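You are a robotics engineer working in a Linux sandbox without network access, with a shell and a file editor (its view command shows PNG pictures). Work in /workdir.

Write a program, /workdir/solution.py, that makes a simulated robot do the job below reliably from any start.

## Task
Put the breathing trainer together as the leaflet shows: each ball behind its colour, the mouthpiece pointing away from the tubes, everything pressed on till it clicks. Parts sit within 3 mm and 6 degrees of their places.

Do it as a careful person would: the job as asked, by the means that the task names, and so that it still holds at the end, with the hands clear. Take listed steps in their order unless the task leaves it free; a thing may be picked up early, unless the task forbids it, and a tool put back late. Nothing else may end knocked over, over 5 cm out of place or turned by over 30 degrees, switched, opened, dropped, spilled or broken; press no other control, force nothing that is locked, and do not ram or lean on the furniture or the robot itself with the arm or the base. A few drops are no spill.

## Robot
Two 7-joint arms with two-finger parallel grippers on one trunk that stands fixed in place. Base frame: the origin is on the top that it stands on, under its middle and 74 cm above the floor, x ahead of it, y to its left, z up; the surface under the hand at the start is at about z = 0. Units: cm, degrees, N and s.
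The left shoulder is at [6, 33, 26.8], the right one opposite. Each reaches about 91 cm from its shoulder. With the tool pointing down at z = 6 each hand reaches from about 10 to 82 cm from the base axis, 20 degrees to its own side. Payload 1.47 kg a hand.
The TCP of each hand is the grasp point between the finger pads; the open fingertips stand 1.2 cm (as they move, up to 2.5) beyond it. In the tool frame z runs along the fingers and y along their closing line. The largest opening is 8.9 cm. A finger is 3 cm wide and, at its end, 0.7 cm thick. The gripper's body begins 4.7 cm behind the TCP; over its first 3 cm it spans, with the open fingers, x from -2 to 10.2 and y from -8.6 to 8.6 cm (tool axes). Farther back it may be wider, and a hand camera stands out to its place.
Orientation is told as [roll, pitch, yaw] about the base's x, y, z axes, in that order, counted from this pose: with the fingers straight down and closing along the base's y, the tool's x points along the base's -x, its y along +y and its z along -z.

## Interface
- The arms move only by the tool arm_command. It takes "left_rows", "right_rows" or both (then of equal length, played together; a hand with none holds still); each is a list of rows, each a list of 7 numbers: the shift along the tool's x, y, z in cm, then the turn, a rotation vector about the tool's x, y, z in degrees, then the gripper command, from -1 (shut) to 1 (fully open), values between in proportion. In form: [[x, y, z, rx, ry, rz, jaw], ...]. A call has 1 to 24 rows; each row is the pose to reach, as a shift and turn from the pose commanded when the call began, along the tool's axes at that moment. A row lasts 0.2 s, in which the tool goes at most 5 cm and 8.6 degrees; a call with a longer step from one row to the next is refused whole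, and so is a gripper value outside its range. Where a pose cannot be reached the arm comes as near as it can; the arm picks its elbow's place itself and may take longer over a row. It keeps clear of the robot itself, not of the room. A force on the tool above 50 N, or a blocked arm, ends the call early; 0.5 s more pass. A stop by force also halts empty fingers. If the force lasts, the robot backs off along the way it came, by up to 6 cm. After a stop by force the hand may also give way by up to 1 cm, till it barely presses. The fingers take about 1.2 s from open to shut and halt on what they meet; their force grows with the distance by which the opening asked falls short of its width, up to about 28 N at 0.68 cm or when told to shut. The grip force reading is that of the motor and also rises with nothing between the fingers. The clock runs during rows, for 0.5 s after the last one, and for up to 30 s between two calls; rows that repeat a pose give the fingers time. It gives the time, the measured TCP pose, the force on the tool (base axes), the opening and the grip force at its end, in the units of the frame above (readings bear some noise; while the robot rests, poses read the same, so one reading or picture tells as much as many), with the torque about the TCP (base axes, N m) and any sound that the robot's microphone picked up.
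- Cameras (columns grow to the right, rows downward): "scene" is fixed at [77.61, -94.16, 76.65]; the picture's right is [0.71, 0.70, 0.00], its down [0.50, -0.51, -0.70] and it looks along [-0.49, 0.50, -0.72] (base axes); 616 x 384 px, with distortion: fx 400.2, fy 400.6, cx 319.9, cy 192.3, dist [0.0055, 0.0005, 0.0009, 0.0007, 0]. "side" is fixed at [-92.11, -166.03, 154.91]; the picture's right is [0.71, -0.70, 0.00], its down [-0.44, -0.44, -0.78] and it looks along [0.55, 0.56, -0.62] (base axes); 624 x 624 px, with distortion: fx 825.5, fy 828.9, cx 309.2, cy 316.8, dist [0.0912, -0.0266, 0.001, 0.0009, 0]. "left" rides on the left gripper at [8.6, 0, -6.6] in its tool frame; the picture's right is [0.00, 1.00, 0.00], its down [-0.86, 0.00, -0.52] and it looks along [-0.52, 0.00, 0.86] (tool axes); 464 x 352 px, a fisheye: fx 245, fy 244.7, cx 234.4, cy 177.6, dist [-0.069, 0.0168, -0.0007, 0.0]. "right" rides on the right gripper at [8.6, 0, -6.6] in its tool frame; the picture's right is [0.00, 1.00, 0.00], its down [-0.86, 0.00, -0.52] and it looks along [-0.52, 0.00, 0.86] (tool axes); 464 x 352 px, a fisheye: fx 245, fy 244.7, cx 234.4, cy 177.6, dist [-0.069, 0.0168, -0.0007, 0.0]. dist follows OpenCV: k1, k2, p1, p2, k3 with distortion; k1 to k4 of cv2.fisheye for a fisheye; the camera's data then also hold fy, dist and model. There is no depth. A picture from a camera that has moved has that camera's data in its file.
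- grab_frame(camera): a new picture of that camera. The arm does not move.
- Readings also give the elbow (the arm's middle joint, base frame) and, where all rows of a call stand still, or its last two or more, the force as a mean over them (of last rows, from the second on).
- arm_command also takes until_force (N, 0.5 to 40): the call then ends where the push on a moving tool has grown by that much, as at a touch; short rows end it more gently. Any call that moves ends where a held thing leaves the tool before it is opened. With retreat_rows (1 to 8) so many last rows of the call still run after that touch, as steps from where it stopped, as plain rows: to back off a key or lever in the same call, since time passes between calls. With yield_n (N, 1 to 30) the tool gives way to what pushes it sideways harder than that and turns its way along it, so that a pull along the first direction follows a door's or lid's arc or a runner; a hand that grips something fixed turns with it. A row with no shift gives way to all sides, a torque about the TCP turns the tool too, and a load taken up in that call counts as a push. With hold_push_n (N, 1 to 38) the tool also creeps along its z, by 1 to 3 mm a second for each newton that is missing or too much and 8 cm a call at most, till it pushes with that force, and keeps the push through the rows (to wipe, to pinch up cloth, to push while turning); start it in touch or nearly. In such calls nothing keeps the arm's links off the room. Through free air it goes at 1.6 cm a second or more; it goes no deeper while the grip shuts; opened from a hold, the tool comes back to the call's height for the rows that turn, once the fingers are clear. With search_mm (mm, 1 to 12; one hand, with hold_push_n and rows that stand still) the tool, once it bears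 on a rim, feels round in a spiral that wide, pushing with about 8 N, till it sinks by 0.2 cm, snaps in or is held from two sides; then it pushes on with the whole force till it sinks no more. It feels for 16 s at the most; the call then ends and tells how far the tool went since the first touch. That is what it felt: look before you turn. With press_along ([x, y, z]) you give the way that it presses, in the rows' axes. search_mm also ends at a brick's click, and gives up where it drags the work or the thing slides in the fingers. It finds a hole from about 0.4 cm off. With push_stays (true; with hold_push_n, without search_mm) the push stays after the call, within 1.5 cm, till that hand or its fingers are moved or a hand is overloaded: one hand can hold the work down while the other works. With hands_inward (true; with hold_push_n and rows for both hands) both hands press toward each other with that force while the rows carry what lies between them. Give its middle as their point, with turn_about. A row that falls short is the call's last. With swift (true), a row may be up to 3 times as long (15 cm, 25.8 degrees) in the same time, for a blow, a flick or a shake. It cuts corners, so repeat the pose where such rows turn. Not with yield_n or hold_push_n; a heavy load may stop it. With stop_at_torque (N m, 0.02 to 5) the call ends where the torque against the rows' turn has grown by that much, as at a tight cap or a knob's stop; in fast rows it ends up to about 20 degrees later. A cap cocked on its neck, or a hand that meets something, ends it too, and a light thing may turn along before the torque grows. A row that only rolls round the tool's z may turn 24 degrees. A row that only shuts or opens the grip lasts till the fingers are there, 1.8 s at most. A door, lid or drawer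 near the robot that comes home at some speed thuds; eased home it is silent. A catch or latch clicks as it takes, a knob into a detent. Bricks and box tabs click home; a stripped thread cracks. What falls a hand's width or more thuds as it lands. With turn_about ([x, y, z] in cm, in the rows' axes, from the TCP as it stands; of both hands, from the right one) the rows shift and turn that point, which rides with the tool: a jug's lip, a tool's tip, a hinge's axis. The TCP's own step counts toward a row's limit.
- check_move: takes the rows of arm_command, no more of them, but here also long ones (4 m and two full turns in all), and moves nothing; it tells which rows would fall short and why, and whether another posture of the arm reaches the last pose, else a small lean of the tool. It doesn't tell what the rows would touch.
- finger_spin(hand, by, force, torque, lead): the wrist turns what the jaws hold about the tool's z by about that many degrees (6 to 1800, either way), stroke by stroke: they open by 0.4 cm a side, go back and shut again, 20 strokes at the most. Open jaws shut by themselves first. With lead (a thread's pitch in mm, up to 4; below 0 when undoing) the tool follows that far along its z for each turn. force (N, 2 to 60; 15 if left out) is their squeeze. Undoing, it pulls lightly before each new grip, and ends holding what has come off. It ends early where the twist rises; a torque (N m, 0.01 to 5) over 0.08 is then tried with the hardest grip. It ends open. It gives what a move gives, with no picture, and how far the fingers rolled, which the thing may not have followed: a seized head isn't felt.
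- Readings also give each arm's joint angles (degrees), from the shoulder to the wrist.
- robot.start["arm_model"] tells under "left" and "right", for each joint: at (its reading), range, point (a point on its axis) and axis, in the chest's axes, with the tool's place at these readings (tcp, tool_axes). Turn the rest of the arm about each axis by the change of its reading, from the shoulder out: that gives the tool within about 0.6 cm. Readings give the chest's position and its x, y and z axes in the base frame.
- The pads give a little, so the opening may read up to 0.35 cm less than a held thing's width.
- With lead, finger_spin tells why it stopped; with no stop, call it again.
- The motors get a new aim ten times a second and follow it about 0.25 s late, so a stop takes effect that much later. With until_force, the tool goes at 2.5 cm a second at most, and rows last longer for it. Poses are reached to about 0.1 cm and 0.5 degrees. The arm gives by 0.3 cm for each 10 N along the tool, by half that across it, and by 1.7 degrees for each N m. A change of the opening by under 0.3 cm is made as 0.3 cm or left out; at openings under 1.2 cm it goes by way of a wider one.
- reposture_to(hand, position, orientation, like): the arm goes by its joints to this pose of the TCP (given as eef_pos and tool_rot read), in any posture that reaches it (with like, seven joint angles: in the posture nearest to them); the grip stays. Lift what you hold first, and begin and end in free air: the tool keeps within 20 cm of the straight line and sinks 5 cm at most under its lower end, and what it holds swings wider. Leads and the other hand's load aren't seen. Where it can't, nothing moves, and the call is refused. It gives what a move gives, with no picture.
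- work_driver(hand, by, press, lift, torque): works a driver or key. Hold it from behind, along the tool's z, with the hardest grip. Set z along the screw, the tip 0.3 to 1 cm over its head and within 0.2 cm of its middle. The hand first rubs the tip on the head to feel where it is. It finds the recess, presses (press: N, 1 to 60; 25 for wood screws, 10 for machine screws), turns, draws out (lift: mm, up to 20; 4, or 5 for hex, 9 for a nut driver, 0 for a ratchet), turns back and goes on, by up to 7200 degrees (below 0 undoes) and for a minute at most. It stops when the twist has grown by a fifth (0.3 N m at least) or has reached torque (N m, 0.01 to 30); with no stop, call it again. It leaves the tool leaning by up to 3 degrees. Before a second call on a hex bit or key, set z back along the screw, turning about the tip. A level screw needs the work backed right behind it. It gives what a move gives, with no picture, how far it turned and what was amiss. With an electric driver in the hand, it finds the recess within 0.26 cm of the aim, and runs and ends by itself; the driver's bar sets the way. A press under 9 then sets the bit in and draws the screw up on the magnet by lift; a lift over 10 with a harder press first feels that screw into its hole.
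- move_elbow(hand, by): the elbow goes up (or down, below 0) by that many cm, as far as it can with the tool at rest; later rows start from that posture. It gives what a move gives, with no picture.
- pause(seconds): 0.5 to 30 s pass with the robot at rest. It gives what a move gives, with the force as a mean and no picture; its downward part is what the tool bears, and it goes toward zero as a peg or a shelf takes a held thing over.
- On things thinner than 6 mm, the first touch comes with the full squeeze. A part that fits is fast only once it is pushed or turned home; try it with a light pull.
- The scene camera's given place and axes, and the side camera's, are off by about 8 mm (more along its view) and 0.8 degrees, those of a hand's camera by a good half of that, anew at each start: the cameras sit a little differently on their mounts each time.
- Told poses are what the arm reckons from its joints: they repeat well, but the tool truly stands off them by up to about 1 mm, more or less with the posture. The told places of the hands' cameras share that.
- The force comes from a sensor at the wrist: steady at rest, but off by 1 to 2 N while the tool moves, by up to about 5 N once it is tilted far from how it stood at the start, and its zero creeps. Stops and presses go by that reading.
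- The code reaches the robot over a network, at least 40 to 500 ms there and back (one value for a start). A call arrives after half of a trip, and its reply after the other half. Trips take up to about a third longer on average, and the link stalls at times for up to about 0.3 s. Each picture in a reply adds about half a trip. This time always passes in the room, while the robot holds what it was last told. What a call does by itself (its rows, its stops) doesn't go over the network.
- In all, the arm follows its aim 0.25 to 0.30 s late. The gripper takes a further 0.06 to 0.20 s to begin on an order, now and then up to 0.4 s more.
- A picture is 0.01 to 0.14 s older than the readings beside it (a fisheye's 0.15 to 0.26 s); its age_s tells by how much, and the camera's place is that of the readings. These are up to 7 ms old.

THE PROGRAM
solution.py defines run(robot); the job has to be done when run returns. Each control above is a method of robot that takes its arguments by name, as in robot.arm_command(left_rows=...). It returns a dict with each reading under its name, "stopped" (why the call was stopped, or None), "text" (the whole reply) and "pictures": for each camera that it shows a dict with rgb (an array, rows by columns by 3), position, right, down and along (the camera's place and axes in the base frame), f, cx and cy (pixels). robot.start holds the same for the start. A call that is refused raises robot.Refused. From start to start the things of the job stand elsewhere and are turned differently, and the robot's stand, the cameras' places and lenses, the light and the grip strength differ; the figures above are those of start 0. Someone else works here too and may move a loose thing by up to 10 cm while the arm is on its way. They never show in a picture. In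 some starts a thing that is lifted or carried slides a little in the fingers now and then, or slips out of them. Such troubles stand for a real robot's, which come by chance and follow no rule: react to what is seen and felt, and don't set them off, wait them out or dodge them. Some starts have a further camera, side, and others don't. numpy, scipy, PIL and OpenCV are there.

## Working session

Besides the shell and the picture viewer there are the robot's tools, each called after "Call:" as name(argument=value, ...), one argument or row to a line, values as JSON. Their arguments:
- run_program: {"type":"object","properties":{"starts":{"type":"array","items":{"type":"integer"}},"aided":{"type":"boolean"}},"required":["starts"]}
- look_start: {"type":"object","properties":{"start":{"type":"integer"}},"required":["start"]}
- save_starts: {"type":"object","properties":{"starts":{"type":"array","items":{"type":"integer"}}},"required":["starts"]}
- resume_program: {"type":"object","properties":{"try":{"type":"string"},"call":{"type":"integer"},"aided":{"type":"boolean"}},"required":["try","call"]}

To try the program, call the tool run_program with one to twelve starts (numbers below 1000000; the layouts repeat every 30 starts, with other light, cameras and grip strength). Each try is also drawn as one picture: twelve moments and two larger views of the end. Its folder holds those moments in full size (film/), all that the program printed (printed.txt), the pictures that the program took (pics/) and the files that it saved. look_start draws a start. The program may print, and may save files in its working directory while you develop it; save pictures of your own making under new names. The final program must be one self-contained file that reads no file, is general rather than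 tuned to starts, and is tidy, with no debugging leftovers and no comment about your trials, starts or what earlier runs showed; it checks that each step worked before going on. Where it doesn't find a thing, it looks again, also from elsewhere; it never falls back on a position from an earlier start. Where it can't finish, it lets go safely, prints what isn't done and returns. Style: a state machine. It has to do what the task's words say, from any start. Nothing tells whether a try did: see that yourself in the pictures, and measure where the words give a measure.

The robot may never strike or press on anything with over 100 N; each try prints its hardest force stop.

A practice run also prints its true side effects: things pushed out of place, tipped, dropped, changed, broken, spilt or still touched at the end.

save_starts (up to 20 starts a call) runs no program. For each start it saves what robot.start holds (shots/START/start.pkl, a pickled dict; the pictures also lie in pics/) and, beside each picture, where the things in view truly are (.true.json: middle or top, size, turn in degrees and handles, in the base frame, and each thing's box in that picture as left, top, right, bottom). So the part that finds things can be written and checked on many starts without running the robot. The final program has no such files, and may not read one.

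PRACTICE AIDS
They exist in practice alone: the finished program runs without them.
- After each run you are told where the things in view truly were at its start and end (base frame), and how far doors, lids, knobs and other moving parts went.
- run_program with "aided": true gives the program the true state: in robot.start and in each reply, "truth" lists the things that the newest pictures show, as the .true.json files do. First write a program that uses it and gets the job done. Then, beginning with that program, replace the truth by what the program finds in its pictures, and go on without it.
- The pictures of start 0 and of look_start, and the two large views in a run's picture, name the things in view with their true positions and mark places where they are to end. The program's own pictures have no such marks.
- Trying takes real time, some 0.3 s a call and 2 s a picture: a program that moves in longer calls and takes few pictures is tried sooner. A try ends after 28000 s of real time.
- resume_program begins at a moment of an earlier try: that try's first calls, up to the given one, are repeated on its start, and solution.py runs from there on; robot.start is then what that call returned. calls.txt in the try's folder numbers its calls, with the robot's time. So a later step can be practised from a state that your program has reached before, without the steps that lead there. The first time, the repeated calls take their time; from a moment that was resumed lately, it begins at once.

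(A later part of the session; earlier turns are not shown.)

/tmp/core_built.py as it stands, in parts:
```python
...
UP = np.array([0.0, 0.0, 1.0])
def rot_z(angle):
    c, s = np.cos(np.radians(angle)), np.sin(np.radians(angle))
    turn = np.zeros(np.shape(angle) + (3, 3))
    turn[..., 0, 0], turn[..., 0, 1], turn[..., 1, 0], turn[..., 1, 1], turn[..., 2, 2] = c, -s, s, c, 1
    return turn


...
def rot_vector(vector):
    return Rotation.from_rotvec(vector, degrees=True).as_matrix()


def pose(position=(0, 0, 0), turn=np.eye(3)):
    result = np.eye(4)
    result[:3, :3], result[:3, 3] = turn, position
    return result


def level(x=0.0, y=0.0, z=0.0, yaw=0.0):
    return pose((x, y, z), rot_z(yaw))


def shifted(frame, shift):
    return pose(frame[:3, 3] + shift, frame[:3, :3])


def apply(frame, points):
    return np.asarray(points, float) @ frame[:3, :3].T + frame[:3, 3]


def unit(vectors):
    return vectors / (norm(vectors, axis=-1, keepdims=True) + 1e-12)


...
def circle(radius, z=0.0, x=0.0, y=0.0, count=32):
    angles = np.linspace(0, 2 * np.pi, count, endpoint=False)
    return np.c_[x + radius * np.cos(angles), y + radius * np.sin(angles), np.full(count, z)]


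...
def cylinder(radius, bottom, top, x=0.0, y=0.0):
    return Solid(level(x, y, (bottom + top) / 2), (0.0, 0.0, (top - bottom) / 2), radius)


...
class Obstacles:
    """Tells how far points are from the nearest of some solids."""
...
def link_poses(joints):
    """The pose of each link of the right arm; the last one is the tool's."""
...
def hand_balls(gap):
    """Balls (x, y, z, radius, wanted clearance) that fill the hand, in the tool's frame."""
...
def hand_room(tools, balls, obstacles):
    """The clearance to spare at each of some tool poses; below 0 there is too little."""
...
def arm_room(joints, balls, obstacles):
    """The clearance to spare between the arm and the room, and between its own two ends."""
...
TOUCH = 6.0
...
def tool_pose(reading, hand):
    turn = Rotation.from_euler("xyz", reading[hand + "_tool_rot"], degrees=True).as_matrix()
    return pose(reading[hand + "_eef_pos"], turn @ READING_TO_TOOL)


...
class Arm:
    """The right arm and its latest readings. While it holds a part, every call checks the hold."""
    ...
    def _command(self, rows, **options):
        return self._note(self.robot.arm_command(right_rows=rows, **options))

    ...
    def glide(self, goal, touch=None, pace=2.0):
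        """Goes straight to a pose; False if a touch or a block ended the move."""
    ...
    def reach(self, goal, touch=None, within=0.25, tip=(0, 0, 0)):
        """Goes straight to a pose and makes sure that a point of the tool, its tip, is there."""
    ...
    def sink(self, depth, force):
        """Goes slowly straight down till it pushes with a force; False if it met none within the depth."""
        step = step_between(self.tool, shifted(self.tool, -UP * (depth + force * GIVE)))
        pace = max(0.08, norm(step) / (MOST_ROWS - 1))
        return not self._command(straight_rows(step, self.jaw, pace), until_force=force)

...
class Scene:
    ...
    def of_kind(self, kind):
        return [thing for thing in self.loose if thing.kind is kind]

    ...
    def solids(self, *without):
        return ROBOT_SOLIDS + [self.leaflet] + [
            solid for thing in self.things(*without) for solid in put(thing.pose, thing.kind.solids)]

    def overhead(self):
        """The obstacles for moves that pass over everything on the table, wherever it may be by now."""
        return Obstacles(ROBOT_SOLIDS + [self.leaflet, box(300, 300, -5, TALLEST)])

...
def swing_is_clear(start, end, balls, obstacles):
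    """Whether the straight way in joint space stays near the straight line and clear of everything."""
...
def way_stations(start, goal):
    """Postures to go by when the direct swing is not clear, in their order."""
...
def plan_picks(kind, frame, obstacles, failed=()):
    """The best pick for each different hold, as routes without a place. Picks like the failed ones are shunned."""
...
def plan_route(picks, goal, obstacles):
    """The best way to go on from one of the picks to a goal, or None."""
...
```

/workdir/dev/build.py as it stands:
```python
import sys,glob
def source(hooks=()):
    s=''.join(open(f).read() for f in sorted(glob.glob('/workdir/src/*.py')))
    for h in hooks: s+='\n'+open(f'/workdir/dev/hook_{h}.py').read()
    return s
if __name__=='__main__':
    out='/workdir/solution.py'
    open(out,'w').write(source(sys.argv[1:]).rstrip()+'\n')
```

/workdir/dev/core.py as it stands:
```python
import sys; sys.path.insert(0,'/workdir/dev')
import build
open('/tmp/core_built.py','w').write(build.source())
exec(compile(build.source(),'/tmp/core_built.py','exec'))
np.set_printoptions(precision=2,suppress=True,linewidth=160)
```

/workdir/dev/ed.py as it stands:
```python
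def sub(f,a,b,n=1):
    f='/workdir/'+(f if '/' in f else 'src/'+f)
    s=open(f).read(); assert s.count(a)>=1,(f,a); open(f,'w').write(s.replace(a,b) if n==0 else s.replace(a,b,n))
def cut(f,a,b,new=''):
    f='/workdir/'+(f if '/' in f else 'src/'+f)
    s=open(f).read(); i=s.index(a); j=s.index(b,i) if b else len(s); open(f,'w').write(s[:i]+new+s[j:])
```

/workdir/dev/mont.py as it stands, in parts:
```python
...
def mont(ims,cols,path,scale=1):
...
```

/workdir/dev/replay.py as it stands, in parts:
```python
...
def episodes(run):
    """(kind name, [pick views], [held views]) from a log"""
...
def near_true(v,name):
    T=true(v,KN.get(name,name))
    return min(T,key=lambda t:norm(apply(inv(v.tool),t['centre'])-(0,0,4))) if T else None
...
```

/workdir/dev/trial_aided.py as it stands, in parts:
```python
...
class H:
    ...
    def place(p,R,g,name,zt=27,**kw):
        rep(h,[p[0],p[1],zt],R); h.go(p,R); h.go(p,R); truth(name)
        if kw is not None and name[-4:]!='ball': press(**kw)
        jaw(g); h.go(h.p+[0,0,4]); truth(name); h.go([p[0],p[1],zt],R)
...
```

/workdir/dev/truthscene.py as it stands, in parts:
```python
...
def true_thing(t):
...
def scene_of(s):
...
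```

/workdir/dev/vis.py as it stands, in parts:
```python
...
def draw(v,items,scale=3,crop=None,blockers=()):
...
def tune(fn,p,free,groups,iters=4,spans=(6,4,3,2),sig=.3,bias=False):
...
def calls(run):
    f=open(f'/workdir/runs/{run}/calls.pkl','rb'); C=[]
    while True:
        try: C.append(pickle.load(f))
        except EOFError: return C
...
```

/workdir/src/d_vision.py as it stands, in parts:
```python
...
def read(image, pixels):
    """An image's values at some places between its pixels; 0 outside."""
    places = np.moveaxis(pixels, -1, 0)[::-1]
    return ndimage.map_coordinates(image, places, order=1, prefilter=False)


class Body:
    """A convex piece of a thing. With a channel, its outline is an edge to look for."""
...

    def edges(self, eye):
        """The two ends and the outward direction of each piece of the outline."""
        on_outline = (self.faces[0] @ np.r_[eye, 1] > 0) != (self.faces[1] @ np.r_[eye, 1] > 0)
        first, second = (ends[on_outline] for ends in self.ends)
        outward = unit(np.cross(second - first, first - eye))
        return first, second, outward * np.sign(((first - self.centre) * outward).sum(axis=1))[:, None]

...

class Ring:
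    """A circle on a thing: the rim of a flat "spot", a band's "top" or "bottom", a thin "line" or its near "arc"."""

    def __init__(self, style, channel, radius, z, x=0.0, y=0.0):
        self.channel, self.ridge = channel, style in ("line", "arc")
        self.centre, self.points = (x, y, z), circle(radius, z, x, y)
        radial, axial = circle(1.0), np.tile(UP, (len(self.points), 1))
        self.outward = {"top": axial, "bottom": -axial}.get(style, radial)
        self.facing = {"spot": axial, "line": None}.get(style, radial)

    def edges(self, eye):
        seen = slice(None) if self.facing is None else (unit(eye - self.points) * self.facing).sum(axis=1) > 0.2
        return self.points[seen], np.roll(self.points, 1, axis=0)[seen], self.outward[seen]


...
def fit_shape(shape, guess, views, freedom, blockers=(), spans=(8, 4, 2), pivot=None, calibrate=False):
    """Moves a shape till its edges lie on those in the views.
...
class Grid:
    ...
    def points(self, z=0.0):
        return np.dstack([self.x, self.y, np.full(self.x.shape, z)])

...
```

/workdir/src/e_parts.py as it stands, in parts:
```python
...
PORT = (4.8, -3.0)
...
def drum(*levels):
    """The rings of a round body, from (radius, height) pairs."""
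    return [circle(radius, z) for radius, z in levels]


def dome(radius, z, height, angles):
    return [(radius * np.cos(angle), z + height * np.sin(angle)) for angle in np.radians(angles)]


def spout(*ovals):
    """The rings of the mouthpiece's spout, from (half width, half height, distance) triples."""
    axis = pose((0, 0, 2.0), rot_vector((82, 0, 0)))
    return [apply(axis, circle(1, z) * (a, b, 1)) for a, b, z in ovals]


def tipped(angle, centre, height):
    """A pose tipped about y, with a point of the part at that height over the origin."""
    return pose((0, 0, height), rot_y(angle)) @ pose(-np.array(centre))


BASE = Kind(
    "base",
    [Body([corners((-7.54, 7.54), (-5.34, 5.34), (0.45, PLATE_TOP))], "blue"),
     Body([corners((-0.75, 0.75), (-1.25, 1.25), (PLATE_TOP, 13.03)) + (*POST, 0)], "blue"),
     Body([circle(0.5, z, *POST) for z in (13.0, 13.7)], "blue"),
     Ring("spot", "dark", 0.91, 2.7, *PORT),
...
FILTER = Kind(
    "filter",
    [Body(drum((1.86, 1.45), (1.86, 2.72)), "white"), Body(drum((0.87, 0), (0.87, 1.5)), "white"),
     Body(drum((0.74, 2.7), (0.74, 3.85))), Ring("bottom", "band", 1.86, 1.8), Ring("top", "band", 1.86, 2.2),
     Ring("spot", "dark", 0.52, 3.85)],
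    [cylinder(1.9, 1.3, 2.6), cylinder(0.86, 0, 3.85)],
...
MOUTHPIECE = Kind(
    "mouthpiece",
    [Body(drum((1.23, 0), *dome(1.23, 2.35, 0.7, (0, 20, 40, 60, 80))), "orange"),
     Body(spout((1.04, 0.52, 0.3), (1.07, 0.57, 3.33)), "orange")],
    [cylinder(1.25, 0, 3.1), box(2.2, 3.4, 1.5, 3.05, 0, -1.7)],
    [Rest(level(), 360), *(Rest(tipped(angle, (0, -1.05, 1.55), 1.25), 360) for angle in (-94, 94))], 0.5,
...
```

View /tmp/m.png

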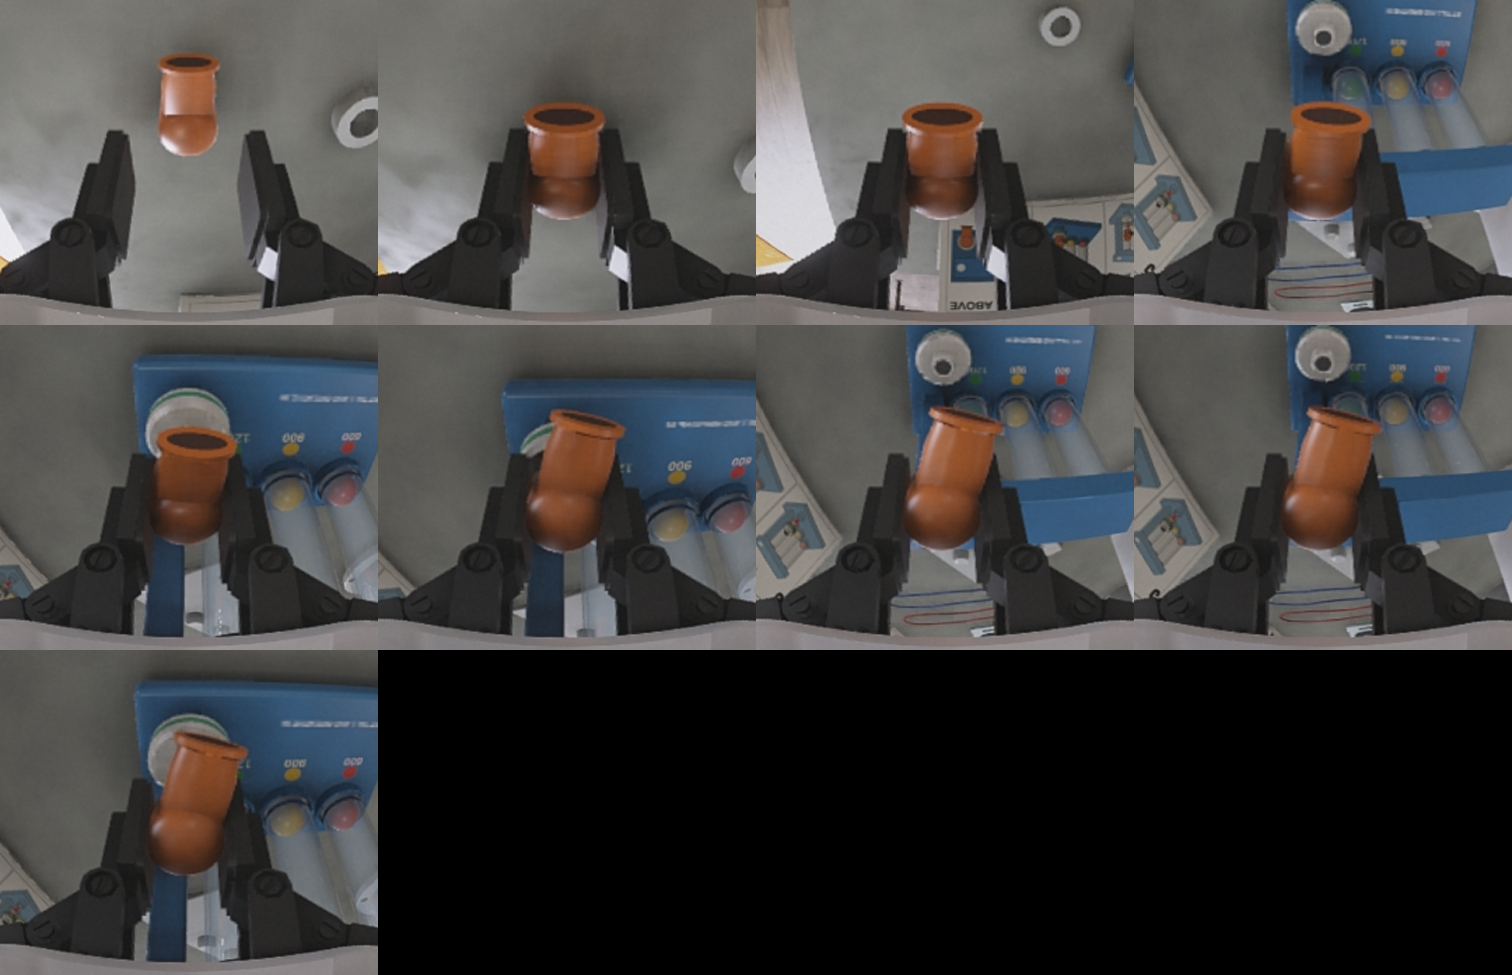

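```bash
cd /workdir/dev && cat > hook_search.py <<'E'
def run(robot):
    arm=Arm(robot); arm.jaw=-1.0
    home=arm.tool.copy(); S={}
    note=arm._note
    def nn(r): S['F']=np.array(r['right_ft_force']); S['T']=np.array(r['right_torque'])*100; return note(r)
    arm._note=nn
    names={'mouthpiece':(0,-1.05,1.55),'air filter':(0,0,1.92),'trainer cover':(0,0,.9),'clear tube':(0,0,5.75)}
    def truth():
        T=robot.grab_frame(camera='right')['truth']
        t=min((t for t in T if t['name'] in names),key=lambda t:norm(home[:3,3]-t['centre'])); b=[t for t in T if t['name']=='trainer base'][0]
        return t,b,'%d/%d base %s %d'%(t['yaw'],t['tilt'],np.array(b['centre'])[:2],b['yaw'])
    t,b,s=truth()
    seat={'mouthpiece':4.4,'air filter':1.55,'trainer cover':12.5,'clear tube':1.65}[t['name']]
    org=np.array(t['centre'])-rot_z(t['yaw'])@names[t['name']]; tip=apply(inv(home),org); print(s,org.round(2),'tool',home[:3,2].round(2))
    for dx,dy in GRID:
        arm.reach(shifted(home,(dx,dy,-DOWN)),TOUCH,within=.08,tip=tip)
        F0,T0=S['F'],S['T']
        arm.sink(1.3,2.5); p=apply(arm.tool,tip)-org*(1,1,0)-(0,0,seat); log=[]
        for k in range(12):
            F=S['F']-F0
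            if F[2]>MOST or arm.clicked: break
            arm._command([[*((F*(GAIN,GAIN,0)-UP*.17)@arm.tool[:3,:3]),0,0,0,-1]])
            log.append('%.0f'%(S['F']-F0)[2])
        T=S['T']-T0-np.cross(arm.tool[:3,:3]@tip,F); q=apply(arm.tool,tip)-org*(1,1,0)-(0,0,seat)
        print(p.round(2),q.round(2),','.join(log),F.round(1),'c%.1f %.1f'%(-T[1]/max(F[2],1),T[0]/max(F[2],1)),arm.clicked*'click',truth()[2])
        if arm.clicked: break
        arm.glide(shifted(arm.tool,UP*(home[2,3]-DOWN-arm.tool[2,3])))
DOWN=.85; MOST=7; GAIN=.03
GRID=[(0,.2),(0,0),(0,-.15),(0,.5),(.3,.2),(-.3,.2),(.5,.2),(0,-.3),(-.5,.2)]
E
cd .. && python3 dev/build.py search
```

```text
(no output)
```

Call:
resume_program(
  try="018_start57",
  call=294,
  aided=true,
)

```text
start 57: the program ran to its end; ended at 530 s after 71 calls; force stops 0; side effects: breath mouth is still touched; picture: runs/022_start57/film.png
truly, at the start (base frame, cm): trainer base middle [19.9, -54.1, 6.9], turned -11.0 degrees; red ball middle [24.3, -38.4, 1.7], turned -157.0 degrees; yellow ball middle [19.6, -27.4, 1.7], turned -157.0 degrees; green ball middle [21.9, -32.9, 1.7], turned -157.0 degrees; clear tube middle [27.0, -24.3, 6.4], turned -157.0 degrees; clear tube middle [29.3, -29.8, 6.4], turned -157.0 degrees; clear tube middle [31.6, -35.3, 6.4], turned -157.0 degrees; trainer cover middle [36.6, -58.6, 0.9], turned 76.0 degrees; air filter middle [4.9, -61.1, 1.9], turned -143.0 degrees; mouthpiece middle [20.6, -78.4, 1.6], turned -86.0 degrees; lead chart middle [54.1, 11.0, 8.9], turned -90.0 degrees; red lead middle [33.4, -6.3, 0.2]; blue lead middle [33.5, -15.3, 0.2]; pad board middle [25.5, 11.0, 1.4], turned -90.0 degrees; filter holder middle [22.0, -69.0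, 0.5], turned -90.0 degrees; red plug middle [18.7, -4.0, 0.6], turned -90.0 degrees
truly, at the end (base frame, cm): trainer base middle [20.2, -54.0, 6.9], turned -11.0 degrees; red ball middle [15.8, -50.8, 2.7], turned 108.0 degrees; yellow ball middle [19.6, -51.6, 2.7], turned -127.0 degrees; green ball middle [23.3, -52.2, 2.7], turned -128.0 degrees; clear tube middle [23.3, -52.2, 7.4], turned 177.0 degrees; clear tube middle [19.5, -51.5, 7.4], turned 131.0 degrees; clear tube middle [15.8, -50.7, 7.4], turned -13.0 degrees; trainer cover middle [20.6, -51.7, 13.4], turned -11.0 degrees; air filter middle [24.3, -57.9, 3.5], turned -124.0 degrees; mouthpiece middle [23.5, -59.1, 7.1], turned -18.0 degrees; filter holder middle [22.0, -69.0, 0.5], turned -90.0 degrees; peg drainer middle [25.6, -31.4, 1.0], turned -67.0 degrees; leaflet middle [53.8, -56.1, 13.3], turned -89.0 degrees; blue plug middle [18.7, -17.6, 0.6], turned -90.0 degrees; blue lead middle [33.5, -15.3, 0.2]
-17/1 base [ 20.2 -54.3] -12 [ 24.31 -58.4    6.65] tool [ 0.01  0.   -1.  ]
[-0.02  0.18  0.95] [-0.02  0.18  0.46] 2,4,4,6,9 [-1.   2.6  9.2] c-0.2 0.0  -17/0 base [ 20.3 -54.3] -12
[-0.01  0.05  0.93] [-0.    0.07  0.88] 3,7 [-2.   2.7  7.3] c0.5 1.3  -17/1 base [ 20.2 -54.2] -11
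[-0.04 -0.16  0.99] [-0.04 -0.18  0.98] 6,7 [-0.5  1.5  7.4] c0.3 1.5  -17/1 base [ 20.2 -54.2] -11
[0.09 0.45 0.94] [0.   0.34 0.5 ] 2,4,4,6,8 [-2.4 -0.2  8.4] c1.1 -0.2  -18/4 base [ 20.2 -54.2] -11
[0.28 0.2  1.05] [0.29 0.19 1.03] 5,8 [-2.3  2.1  7.6] c0.5 1.6  -17/3 base [ 20.1 -54. ] -11
[-0.29  0.16  1.03] [-0.28  0.1   1.  ] 5,7,9 [-2.4  0.2  8.7] c-0.4 1.0  -18/0 base [ 20.1 -54. ] -11
[0.52 0.19 1.01] [0.55 0.16 1.  ] 6,7,12 [-1.4  3.5 11.7] c-0.9 -0.2  -18/0 base [ 20.1 -54. ] -11
[-0.01 -0.28  0.98] [ 0.   -0.33  0.95] 5,6,11 [-1.1  3.2 11.4] c-1.2 0.2  -18/2 base [ 20.2 -54. ] -11
[-0.49  0.21  0.98] [-0.47  0.17  0.97] 5,7 [-0.2  2.1  7.1] c1.0 -0.8  -18/2 base [ 20.2 -54. ] -11
```

```bash
cd /workdir/dev && python3 - <<'E'
from ed import *
cut('dev/hook_search.py','DOWN=.85',None,'''DOWN=.85; MOST=7; GAIN=.0
GRID=[(x,y) for x in (-.24,-.12,0,.12,.24) for y in (-.24,-.12,0,.12,.24)]
''')
sub('dev/hook_search.py',"print(p.round(2),q.round(2),','.join(log),F.round(1),'c%.1f %.1f'%(-T[1]/max(F[2],1),T[0]/max(F[2],1)),arm.clicked*'click',truth()[2])","print('%.2f %.2f z%.2f>%.2f'%(*p,q[2]),','.join(log),'c%.1f %.1f'%(-T[1]/max(F[2],1),T[0]/max(F[2],1)),arm.clicked*'click',truth()[2] if dy>.2 else '')")
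E
cd .. && python3 dev/build.py search
```

```text
(no output)
```

Call:
resume_program(
  try="018_start49",
  call=334,
  aided=true,
)

```text
start 49: the program ran to its end; ended at 679 s after 176 calls; force stops 0; side effects: breath filter is still touched; picture: runs/023_start49/film.png
truly, at the start (base frame, cm): trainer base middle [23.5, -39.9, 6.9], turned -149.0 degrees; red ball middle [17.5, -23.7, 1.7], turned -163.0 degrees; yellow ball middle [13.8, -12.1, 1.7], turned -162.0 degrees; green ball middle [24.0, -24.4, 1.7], turned -74.0 degrees; clear tube middle [21.4, -9.7, 6.4], turned -162.0 degrees; clear tube middle [23.3, -15.4, 6.4], turned -162.0 degrees; clear tube middle [25.1, -21.1, 6.4], turned -162.0 degrees; trainer cover middle [38.4, -48.9, 0.9], turned 105.0 degrees; air filter middle [37.5, -36.9, 1.9], turned 158.0 degrees; mouthpiece middle [18.6, -55.1, 1.2], turned 56.0 degrees; blue lead middle [38.5, -0.3, 0.2]; leaflet middle [58.8, -38.5, 13.3], turned -86.0 degrees; red lead middle [38.4, 8.7, 0.2]; filter holder middle [27.0, -54.0, 0.5], turned -90.0 degrees; blue plug middle [23.7, -2.6, 0.6], turned -90.0 degrees; blue plug middle [23.7, 2.0, 0.6], turned -90.0 degrees
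truly, at the end (base frame, cm): trainer base middle [9.0, -63.0, 6.9], turned 151.0 degrees; red ball middle [12.1, -67.5, 2.7], turned 168.0 degrees; yellow ball middle [8.8, -65.6, 2.7], turned -140.0 degrees; green ball middle [5.5, -63.8, 2.7], turned -156.0 degrees; clear tube middle [5.5, -63.8, 7.4], turned 169.0 degrees; clear tube middle [8.8, -65.6, 7.4], turned -76.0 degrees; clear tube middle [12.1, -67.4, 7.4], turned -42.0 degrees; trainer cover middle [7.8, -65.1, 13.4], turned 150.0 degrees; air filter middle [6.4, -58.0, 4.6], turned -112.0 degrees; mouthpiece middle [18.6, -55.1, 1.2], turned 56.0 degrees; filter holder middle [27.0, -54.0, 0.5], turned -90.0 degrees; peg drainer middle [19.4, -16.9, 1.0], turned -72.0 degrees
-111/0 base [  9. -63.] 151 [  6.2  -58.3    3.98] tool [-0.32 -0.2  -0.93]
-0.21 -0.26 z1.28>1.28 6,9 c-0.5 0.4  
-0.20 -0.16 z1.28>1.27 7,10 c0.6 -0.0  
-0.17 -0.09 z1.28>1.27 6,10 c-0.1 -0.3  
-0.24 0.09 z1.24>1.15 6,10 c-0.9 -0.4  
-0.18 0.17 z1.18>1.04 4,8 c-1.3 -0.9  -111/0 base [  9. -63.] 151
-0.07 -0.28 z1.27>1.27 6,9 c-0.5 -0.2  
-0.19 -0.19 z1.29>1.28 7,9 c1.0 -0.8  
-0.08 -0.02 z1.21>1.18 7,13 c-0.2 -0.4  
-0.15 0.10 z1.12>0.17 2,6,-0,0,1,4,12 c0.0 0.1  
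-0.13 0.19 z1.08>0.20 1,-0,-0,-0,1,3,12 c-0.2 -0.7  -112/0 base [  8.9 -63. ] 152
0.06 -0.25 z1.25>1.27 7,10 c0.7 0.5  
-0.05 -0.08 z1.21>1.20 6,13 c0.6 -0.7  
-0.10 0.03 z1.09>0.20 2,1,0,0,0,5,9 c0.1 0.6  
-0.03 0.08 z1.09>0.18 2,-0,0,0,0,5,12 c0.1 0.1  
-0.01 0.19 z1.08>0.17 1,-0,0,0,-0,4,12 c-0.1 0.5  -112/0 base [  9. -63.] 151
0.12 -0.32 z1.28>1.27 7 c0.2 0.6  
0.10 -0.10 z1.25>1.25 7 c1.5 -0.7  
0.14 -0.01 z1.27>1.25 6,9 c-0.3 -0.8  
0.15 0.05 z1.26>1.27 7,9 c0.4 1.1  
0.10 0.22 z1.19>1.00 5,5,10 c1.2 -0.1  -112/0 base [  8.9 -63. ] 152
0.32 -0.33 z1.27>1.27 4,8 c-0.9 -0.2  
0.20 -0.13 z1.26>1.27 7,10 c0.9 0.6  
0.25 -0.02 z1.26>1.25 6,10 c-0.3 0.1  
0.24 0.09 z1.27>1.27 6,10 c0.5 -0.6  
0.23 0.22 z1.22>1.12 6,6,14 c0.4 -0.5  -112/1 base [  9. -63.] 151
```

```bash
cd /workdir/dev && python3 - <<'E'
from ed import *
cut('d_vision.py','class Ring:','    def edges(self, eye):\n        seen','''class Ring:
    """A loop on a thing: the rim of a flat "spot", a band's "top" or "bottom", a thin "line" or its near "arc"."""

    def __init__(self, style, channel, points):
        self.channel, self.ridge = channel, style in ("line", "arc")
        self.centre, self.points = points.mean(axis=0), points
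        radial = unit(points - self.centre)
        axial = unit(np.cross(np.roll(radial, 1, axis=0), radial))
        self.outward = {"top": axial, "bottom": -axial}.get(style, radial)
        self.facing = {"spot": axial, "line": None}.get(style, radial)

''')
import re
f='/workdir/src/e_parts.py'; s=open(f).read()
s=re.sub(r'Ring\(("\w+"), ("\w+"), ([^()]*)\)',r'Ring(\1, \2, circle(\3))',s); open(f,'w').write(s)
E
grep -n "Ring(" ../src/e_parts.py
cat > t2.py <<'E'
from replay import *
import glob
G=[]
for run in sorted(glob.glob('/workdir/runs/01[368]_*')):
    run=run.split('/')[-1]
    try: E=episodes(run)
    except Exception as e: continue
    for name,pv,hv in E:
        if name!='mouthpiece': continue
        t=near_true(pv[0],name); print(run,t['centre'],t['yaw'],t['tilt'],[v.n for v in pv+hv])
        vs=pv+hv[:1]
        if t['tilt']>45:
            c=t['centre']; C=[level(c[0],c[1],0,y)@r.pose for r in MOUTHPIECE.rests[1:] for y in range(0,360,20)]
            F=max((fit_shape(MOUTHPIECE.shape,g,pv,(.5,.5,.1,0,0,10)) for g in C),key=lambda f:f.score).pose
        else: F=fit_shape(MOUTHPIECE.shape,true_thing(t).pose,pv,(.3,.3,0,0,0,3)).pose
        G.append(dict(views=vs,pose=F,freedom=(.3,.3,.1,2,2,3) if t['tilt']>45 else (.3,.3,0,0,0,3),lying=t['tilt']>45))
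def ovals(h,ang,*O):
    axis=pose((0,0,h),rot_vector((ang,0,0))); return [apply(axis,circle(1,z)*(a,b,1)) for a,b,z in O]
def fn(p):
    r,zd,hd,h,a0,b0,a1,b1,la,lb,l0,l1,oa,ob,ang,z0=p; ang=82+ang*20
    return [Body(drum((r,z0),*dome(r,zd,hd,(0,20,40,60,80))),'orange'),Body(ovals(h,ang,(a0,b0,.3),(a1,b1,l0)),'orange'),
            Body(ovals(h,ang,(la,lb,l0),(la,lb,l1)),'orange'),Ring('spot','shade',ovals(h,ang,(oa,ob,l1))[0])]
p=[1.23,2.35,.7,2.0,1.04,.52,1.0,.52,1.15,.65,3.15,3.33,.85,.36,0,0]
p=tune(fn,p,range(16),G,iters=5)
S=fn(p); ims=[]
for g in G:
    print(['%.2f>%.2f'%(fit_shape(MOUTHPIECE.shape,g['pose'],[v],(.1,.1,.1,1,1,1)).score,fit_shape(S,g['pose'],[v],(.1,.1,.1,1,1,1)).score) for v in g['views']],g['pose'][:3,3],UP@g['pose'][:3,:3])
    ims+=[draw(v,[(S,g['pose'])],3,380) for v in g['views'][1:]]
mont(ims[:12],4,'/tmp/m.png')
E
python3 t2.py
```

```text
51:     Ring("spot", "dark", circle(0.91, 2.7, *PORT)),
52:     *(Ring("spot", "paint", circle(0.42, DOT_TOP, *dot)) for dot in DOTS)],
61:    [Body(drum((1.35, 0), (1.35, 11.5)), "tint", clear=True), Ring("line", "ink", circle(1.42, 10.42)),
62:     Ring("arc", "ink", circle(1.42, 1.08))],
64:    [Rest(level(), 0, (TRAY_TOP, 0.0), [Ring("line", "ink", circle(1.42, 10.42))]), Rest(tipped(90, (0, 0, 5.75), 1.4), 180)],
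67:    [Ring("line", "shade", circle(1.42, 10.42)), Ring("arc", "shade", circle(1.42, 1.08))])
73:    "cover", [Body([corners((-7.07, 7.07), (-1.96, 1.96), (0, 1.8))], "blue"), Ring("spot", "white", circle(0.82, 1.8, POST[0]))],
79:     Body(drum((0.74, 2.7), (0.74, 3.85))), Ring("bottom", "band", circle(1.86, 1.8)), Ring("top", "band", circle(1.86, 2.2)),
80:     Ring("spot", "dark", circle(0.52, 3.85))],
013_start31 [33.2, -72.8, 1.6] -99.0 0 [872, 875, 880, 883, 886, 888, 891, 894]
016_start34 [14.1, -71.0, 1.6] -95.0 0 [303, 306, 311, 314, 317, 320]
018_start31 [33.2, -72.8, 1.6] -99.0 0 [345, 348, 353, 356, 359, 362]
018_start37 [21.4, -16.3, 1.2] 101.0 94 [392, 395, 400, 403, 405, 407, 409, 411, 413, 415, 417, 419, 421, 423]
018_start49 [18.6, -55.1, 1.2] 56.0 94 [348, 351, 356, 359, 362, 365]
018_start49 [23.5, -63.9, 1.6] -29.0 0 [374, 377, 382, 385, 388, 391]
018_start57 [20.6, -78.4, 1.6] -86.0 0 [278, 281, 286, 289, 292, 295, 302, 305, 308, 311, 318]
4 1729 med|r| 0.363 [ 1.22  2.35  0.69  1.98  1.07  0.54  0.95  0.44  1.1   0.59  3.15  3.35  0.83  0.33  0.01 -0.06]
['0.74>0.81', '0.80>0.92', '0.57>0.77'] [ 34.43 -72.94   0.05] [0. 0. 1.]
['0.75>0.80', '0.80>0.90', '0.55>0.74'] [ 15.32 -71.15   0.05] [0. 0. 1.]
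['0.73>0.79', '0.81>0.93', '0.58>0.75'] [ 34.36 -72.96   0.05] [0. 0. 1.]
['0.94>0.97', '0.78>0.91', '0.76>0.90'] [ 22.43 -17.86   1.36] [ 1.   -0.02 -0.07]
['1.00>0.95', '0.94>0.99', '0.77>0.86'] [ 18.42 -57.03   1.37] [ 1.    0.05 -0.08]
['0.74>0.68', '0.89>0.98', '0.78>0.88'] [ 23.96 -63.06   0.05] [0. 0. 1.]
['0.71>0.82', '0.82>0.93', '0.73>0.78'] [ 21.8  -78.52   0.05] [0. 0. 1.]
```

View /tmp/m.png

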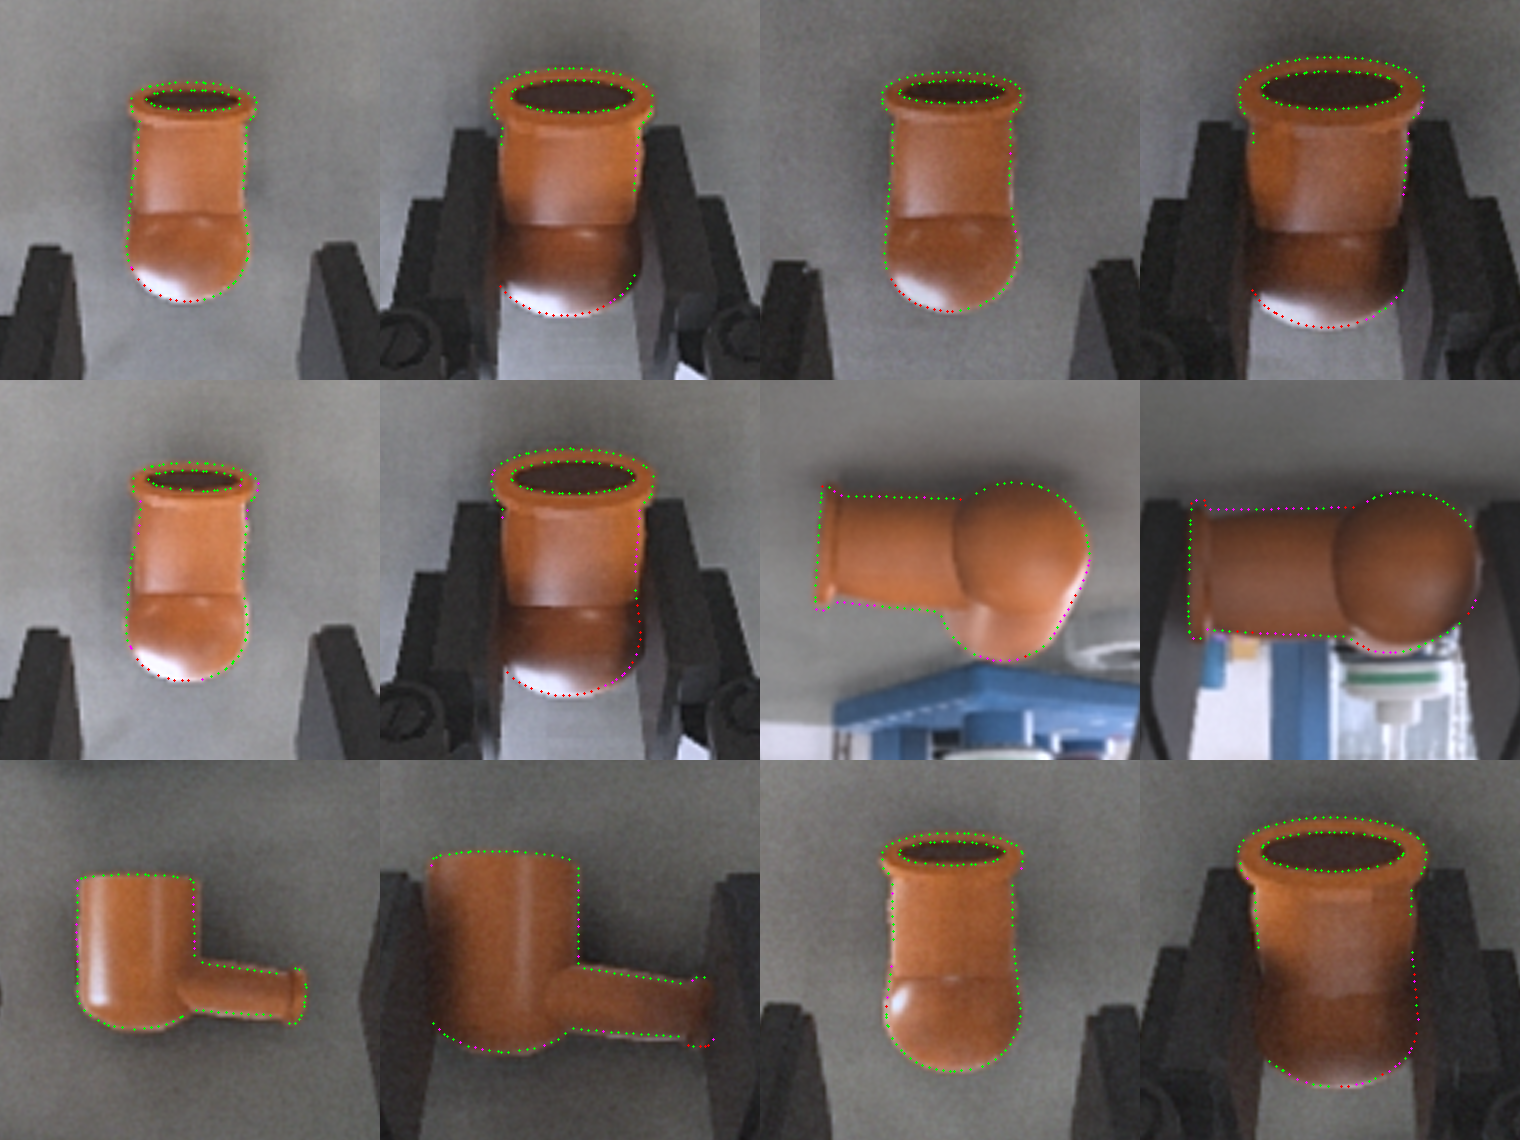

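```bash
cd /workdir/dev && python3 - <<'E'
from ed import *
cut('e_parts.py','    [Body(drum((1.23, 0)','    [cylinder(1.25, 0, 3.1)','''    [Body(drum((1.22, 0), *dome(1.22, 2.4, 0.69, (0, 20, 40, 60, 80))), "orange"),
     Body([oval(1.07, 0.54, 0.3), oval(0.95, 0.44, 3.15)], "orange"),
     Body([oval(1.1, 0.59, 3.15), oval(1.1, 0.59, 3.35)], "orange"), Ring("spot", "shade", oval(0.83, 0.33, 3.35))],
''')
cut('e_parts.py','def spout(','def tipped','''def oval(half_width, half_height, distance):
    """A ring of the mouthpiece's spout."""
    return apply(pose((0, 0, 2.03), rot_vector((82, 0, 0))), circle(1, distance) * (half_width, half_height, 1))


''')
E
cat t_plan.py; cat > t2.py <<'E'
from vis import *
from truthscene import *
C=calls('018_start32'); r=C[312][2]; q=np.array(r['right_joint angles']); print(q, tool_pose(r,'right').round(2))
sc=scene_of(2); ob=sc.overhead(); balls=hand_balls(3.8)
goal=plan_route(plan_picks(FILTER,level(2.25,-15.9),Obstacles(sc.solids(sc.of_kind(FILTER)[0]))),sc.of_kind(BASE)[0].pose@level(*PORT,1.55),Obstacles(sc.solids())).place.hover
S=[q]+way_stations(q,goal)
for a in S: print(a.round(),link_poses(a)[7][:3,3],'%.1f %.1f'%(hand_room([link_poses(a)[7]],balls,ob)[0],arm_room(a,balls,ob)),[int(swing_is_clear(a,b,balls,ob)) for b in S])
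C=calls('018_start57'); r=C[366][2]; print(r['right_joint angles'],r['right_eef_pos'],[ (n,C[n][0],C[n][2]) for n in range(360,368) if isinstance(C[n][2],str)],C[367][:2])
E
python3 t2.py
```

```text
from truthscene import *
import time,sys
from multiprocessing import Pool
def desc(v): 
    z=v.tool[:3,2]; return '%d/%.1f'%(between(z,-UP),v.cost)
def one(s):
    sc=scene_of(s)
    if sc.leaflet is None:
        sheet=level(47,-45,0,0)@pose(turn=rot_y(LEAFLET_TILT)); sc.leaflet=put(sheet,[box(12,LEAFLET_WIDTH+42,0,LEAFLET_LENGTH,6,20)])[0]
    ys=[t.pose[1,3] for t in sc.loose]; g=sc.grid; sc.bare=(g.y>min(ys)-6)&(g.y<max(ys)+8)&(g.x<46)
    base=sc.of_kind(BASE)[0]; out=[]; t0=time.time(); steps=leaflet_steps(COLOURS)
    for st in steps:
        th=sc.of_kind(st.kind)[0]
        for k in range(4):
            P=plan_next(sc,th,steps,())
            if not P: out.append(st.kind.name[:3]+' NONE'); break
            t,r=P.thing,P.route
            if P.to_seat:
                if r.cost>5: out.append(st.kind.name[:3]+' '+desc(r.pick)+'>'+desc(r.place))
                break
            out.append('move %s (%.0f,%.0f,%.0f)>(%.0f,%.0f,%.0f) '%(r.kind.name[:3],*t.pose[:2,3],bearing(t.pose[:3,1])-90,*r.place.part[:2,3],bearing(r.place.part[:3,0]))+desc(r.pick)+'>'+desc(r.place)); t.pose=r.place.part
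        sc.loose.remove(th); sc.seated.append(st)
    return '%d %.0fs '%(s,time.time()-t0)+' | '.join(out)
if __name__=='__main__':
    for l in Pool(2).imap(one,[int(a) for a in sys.argv[1:]] or range(30)): print(l,flush=True)
[109.2 -40.9   4.  156.1  -5.9  84.8 -21.7] [[ -0.66   0.71   0.26   1.84]
 [  0.66   0.71  -0.26 -15.43]
 [ -0.37   0.    -0.93  19.22]
 [  0.     0.     0.     1.  ]]
[109. -41.   4. 156.  -6.  85. -22.] [  1.86 -15.44  19.24] 1.8 1.5 [1, 1, 0, 0, 0, 0, 0]
[112. -42.   1. 141.  -7. 102. -22.] [  1.86 -15.44  29.24] 2.6 2.7 [1, 1, 0, 0, 0, 0, 0]
[103. -22.   0. 112.   0.  90. -32.] [-2.21  1.79 39.  ] -1.2 2.6 [0, 0, 1, 1, 1, 1, 1]
[ 79. -22.   0. 112.   0.  90.  22.] [13.12  2.03 39.  ] 13.2 17.4 [0, 0, 1, 1, 1, 1, 1]
[ 54. -22.   0. 112.   0.  90.  76.] [27.14 -4.18 39.  ] 22.0 18.2 [0, 0, 1, 1, 1, 1, 1]
[ 37. -35.  -0. 139.  20.  85.  66.] [ 22.56 -10.42  29.23] 11.8 16.8 [0, 0, 1, 1, 1, 1, 1]
[ 36. -31.   2. 152.  23.  68.  60.] [ 22.56 -10.42  19.23] 1.8 12.8 [0, 0, 1, 1, 1, 1, 1]
[-6.5, -76.2, 0.4, 152.4, -7.9, 102.3, 78.4] [17.96, -37.85, 30.39] [(365, 'reposture_to', 'it found no way there; nothing moved'), (367, 'reposture_to', 'it found no way there; nothing moved')] ('reposture_to', {'hand': 'right', 'position': [17.93245831745538, -37.87473841066333, 20.415487735275786], 'orientation': [0.0, 7.999999999999998, 93.43494882292201], 'like': [-5.743965828629383, -87.40510520639117, -0.5365586120330772, 171.3816096857934, -8.460677188554428, 94.68270836481895, 80.0]})
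```

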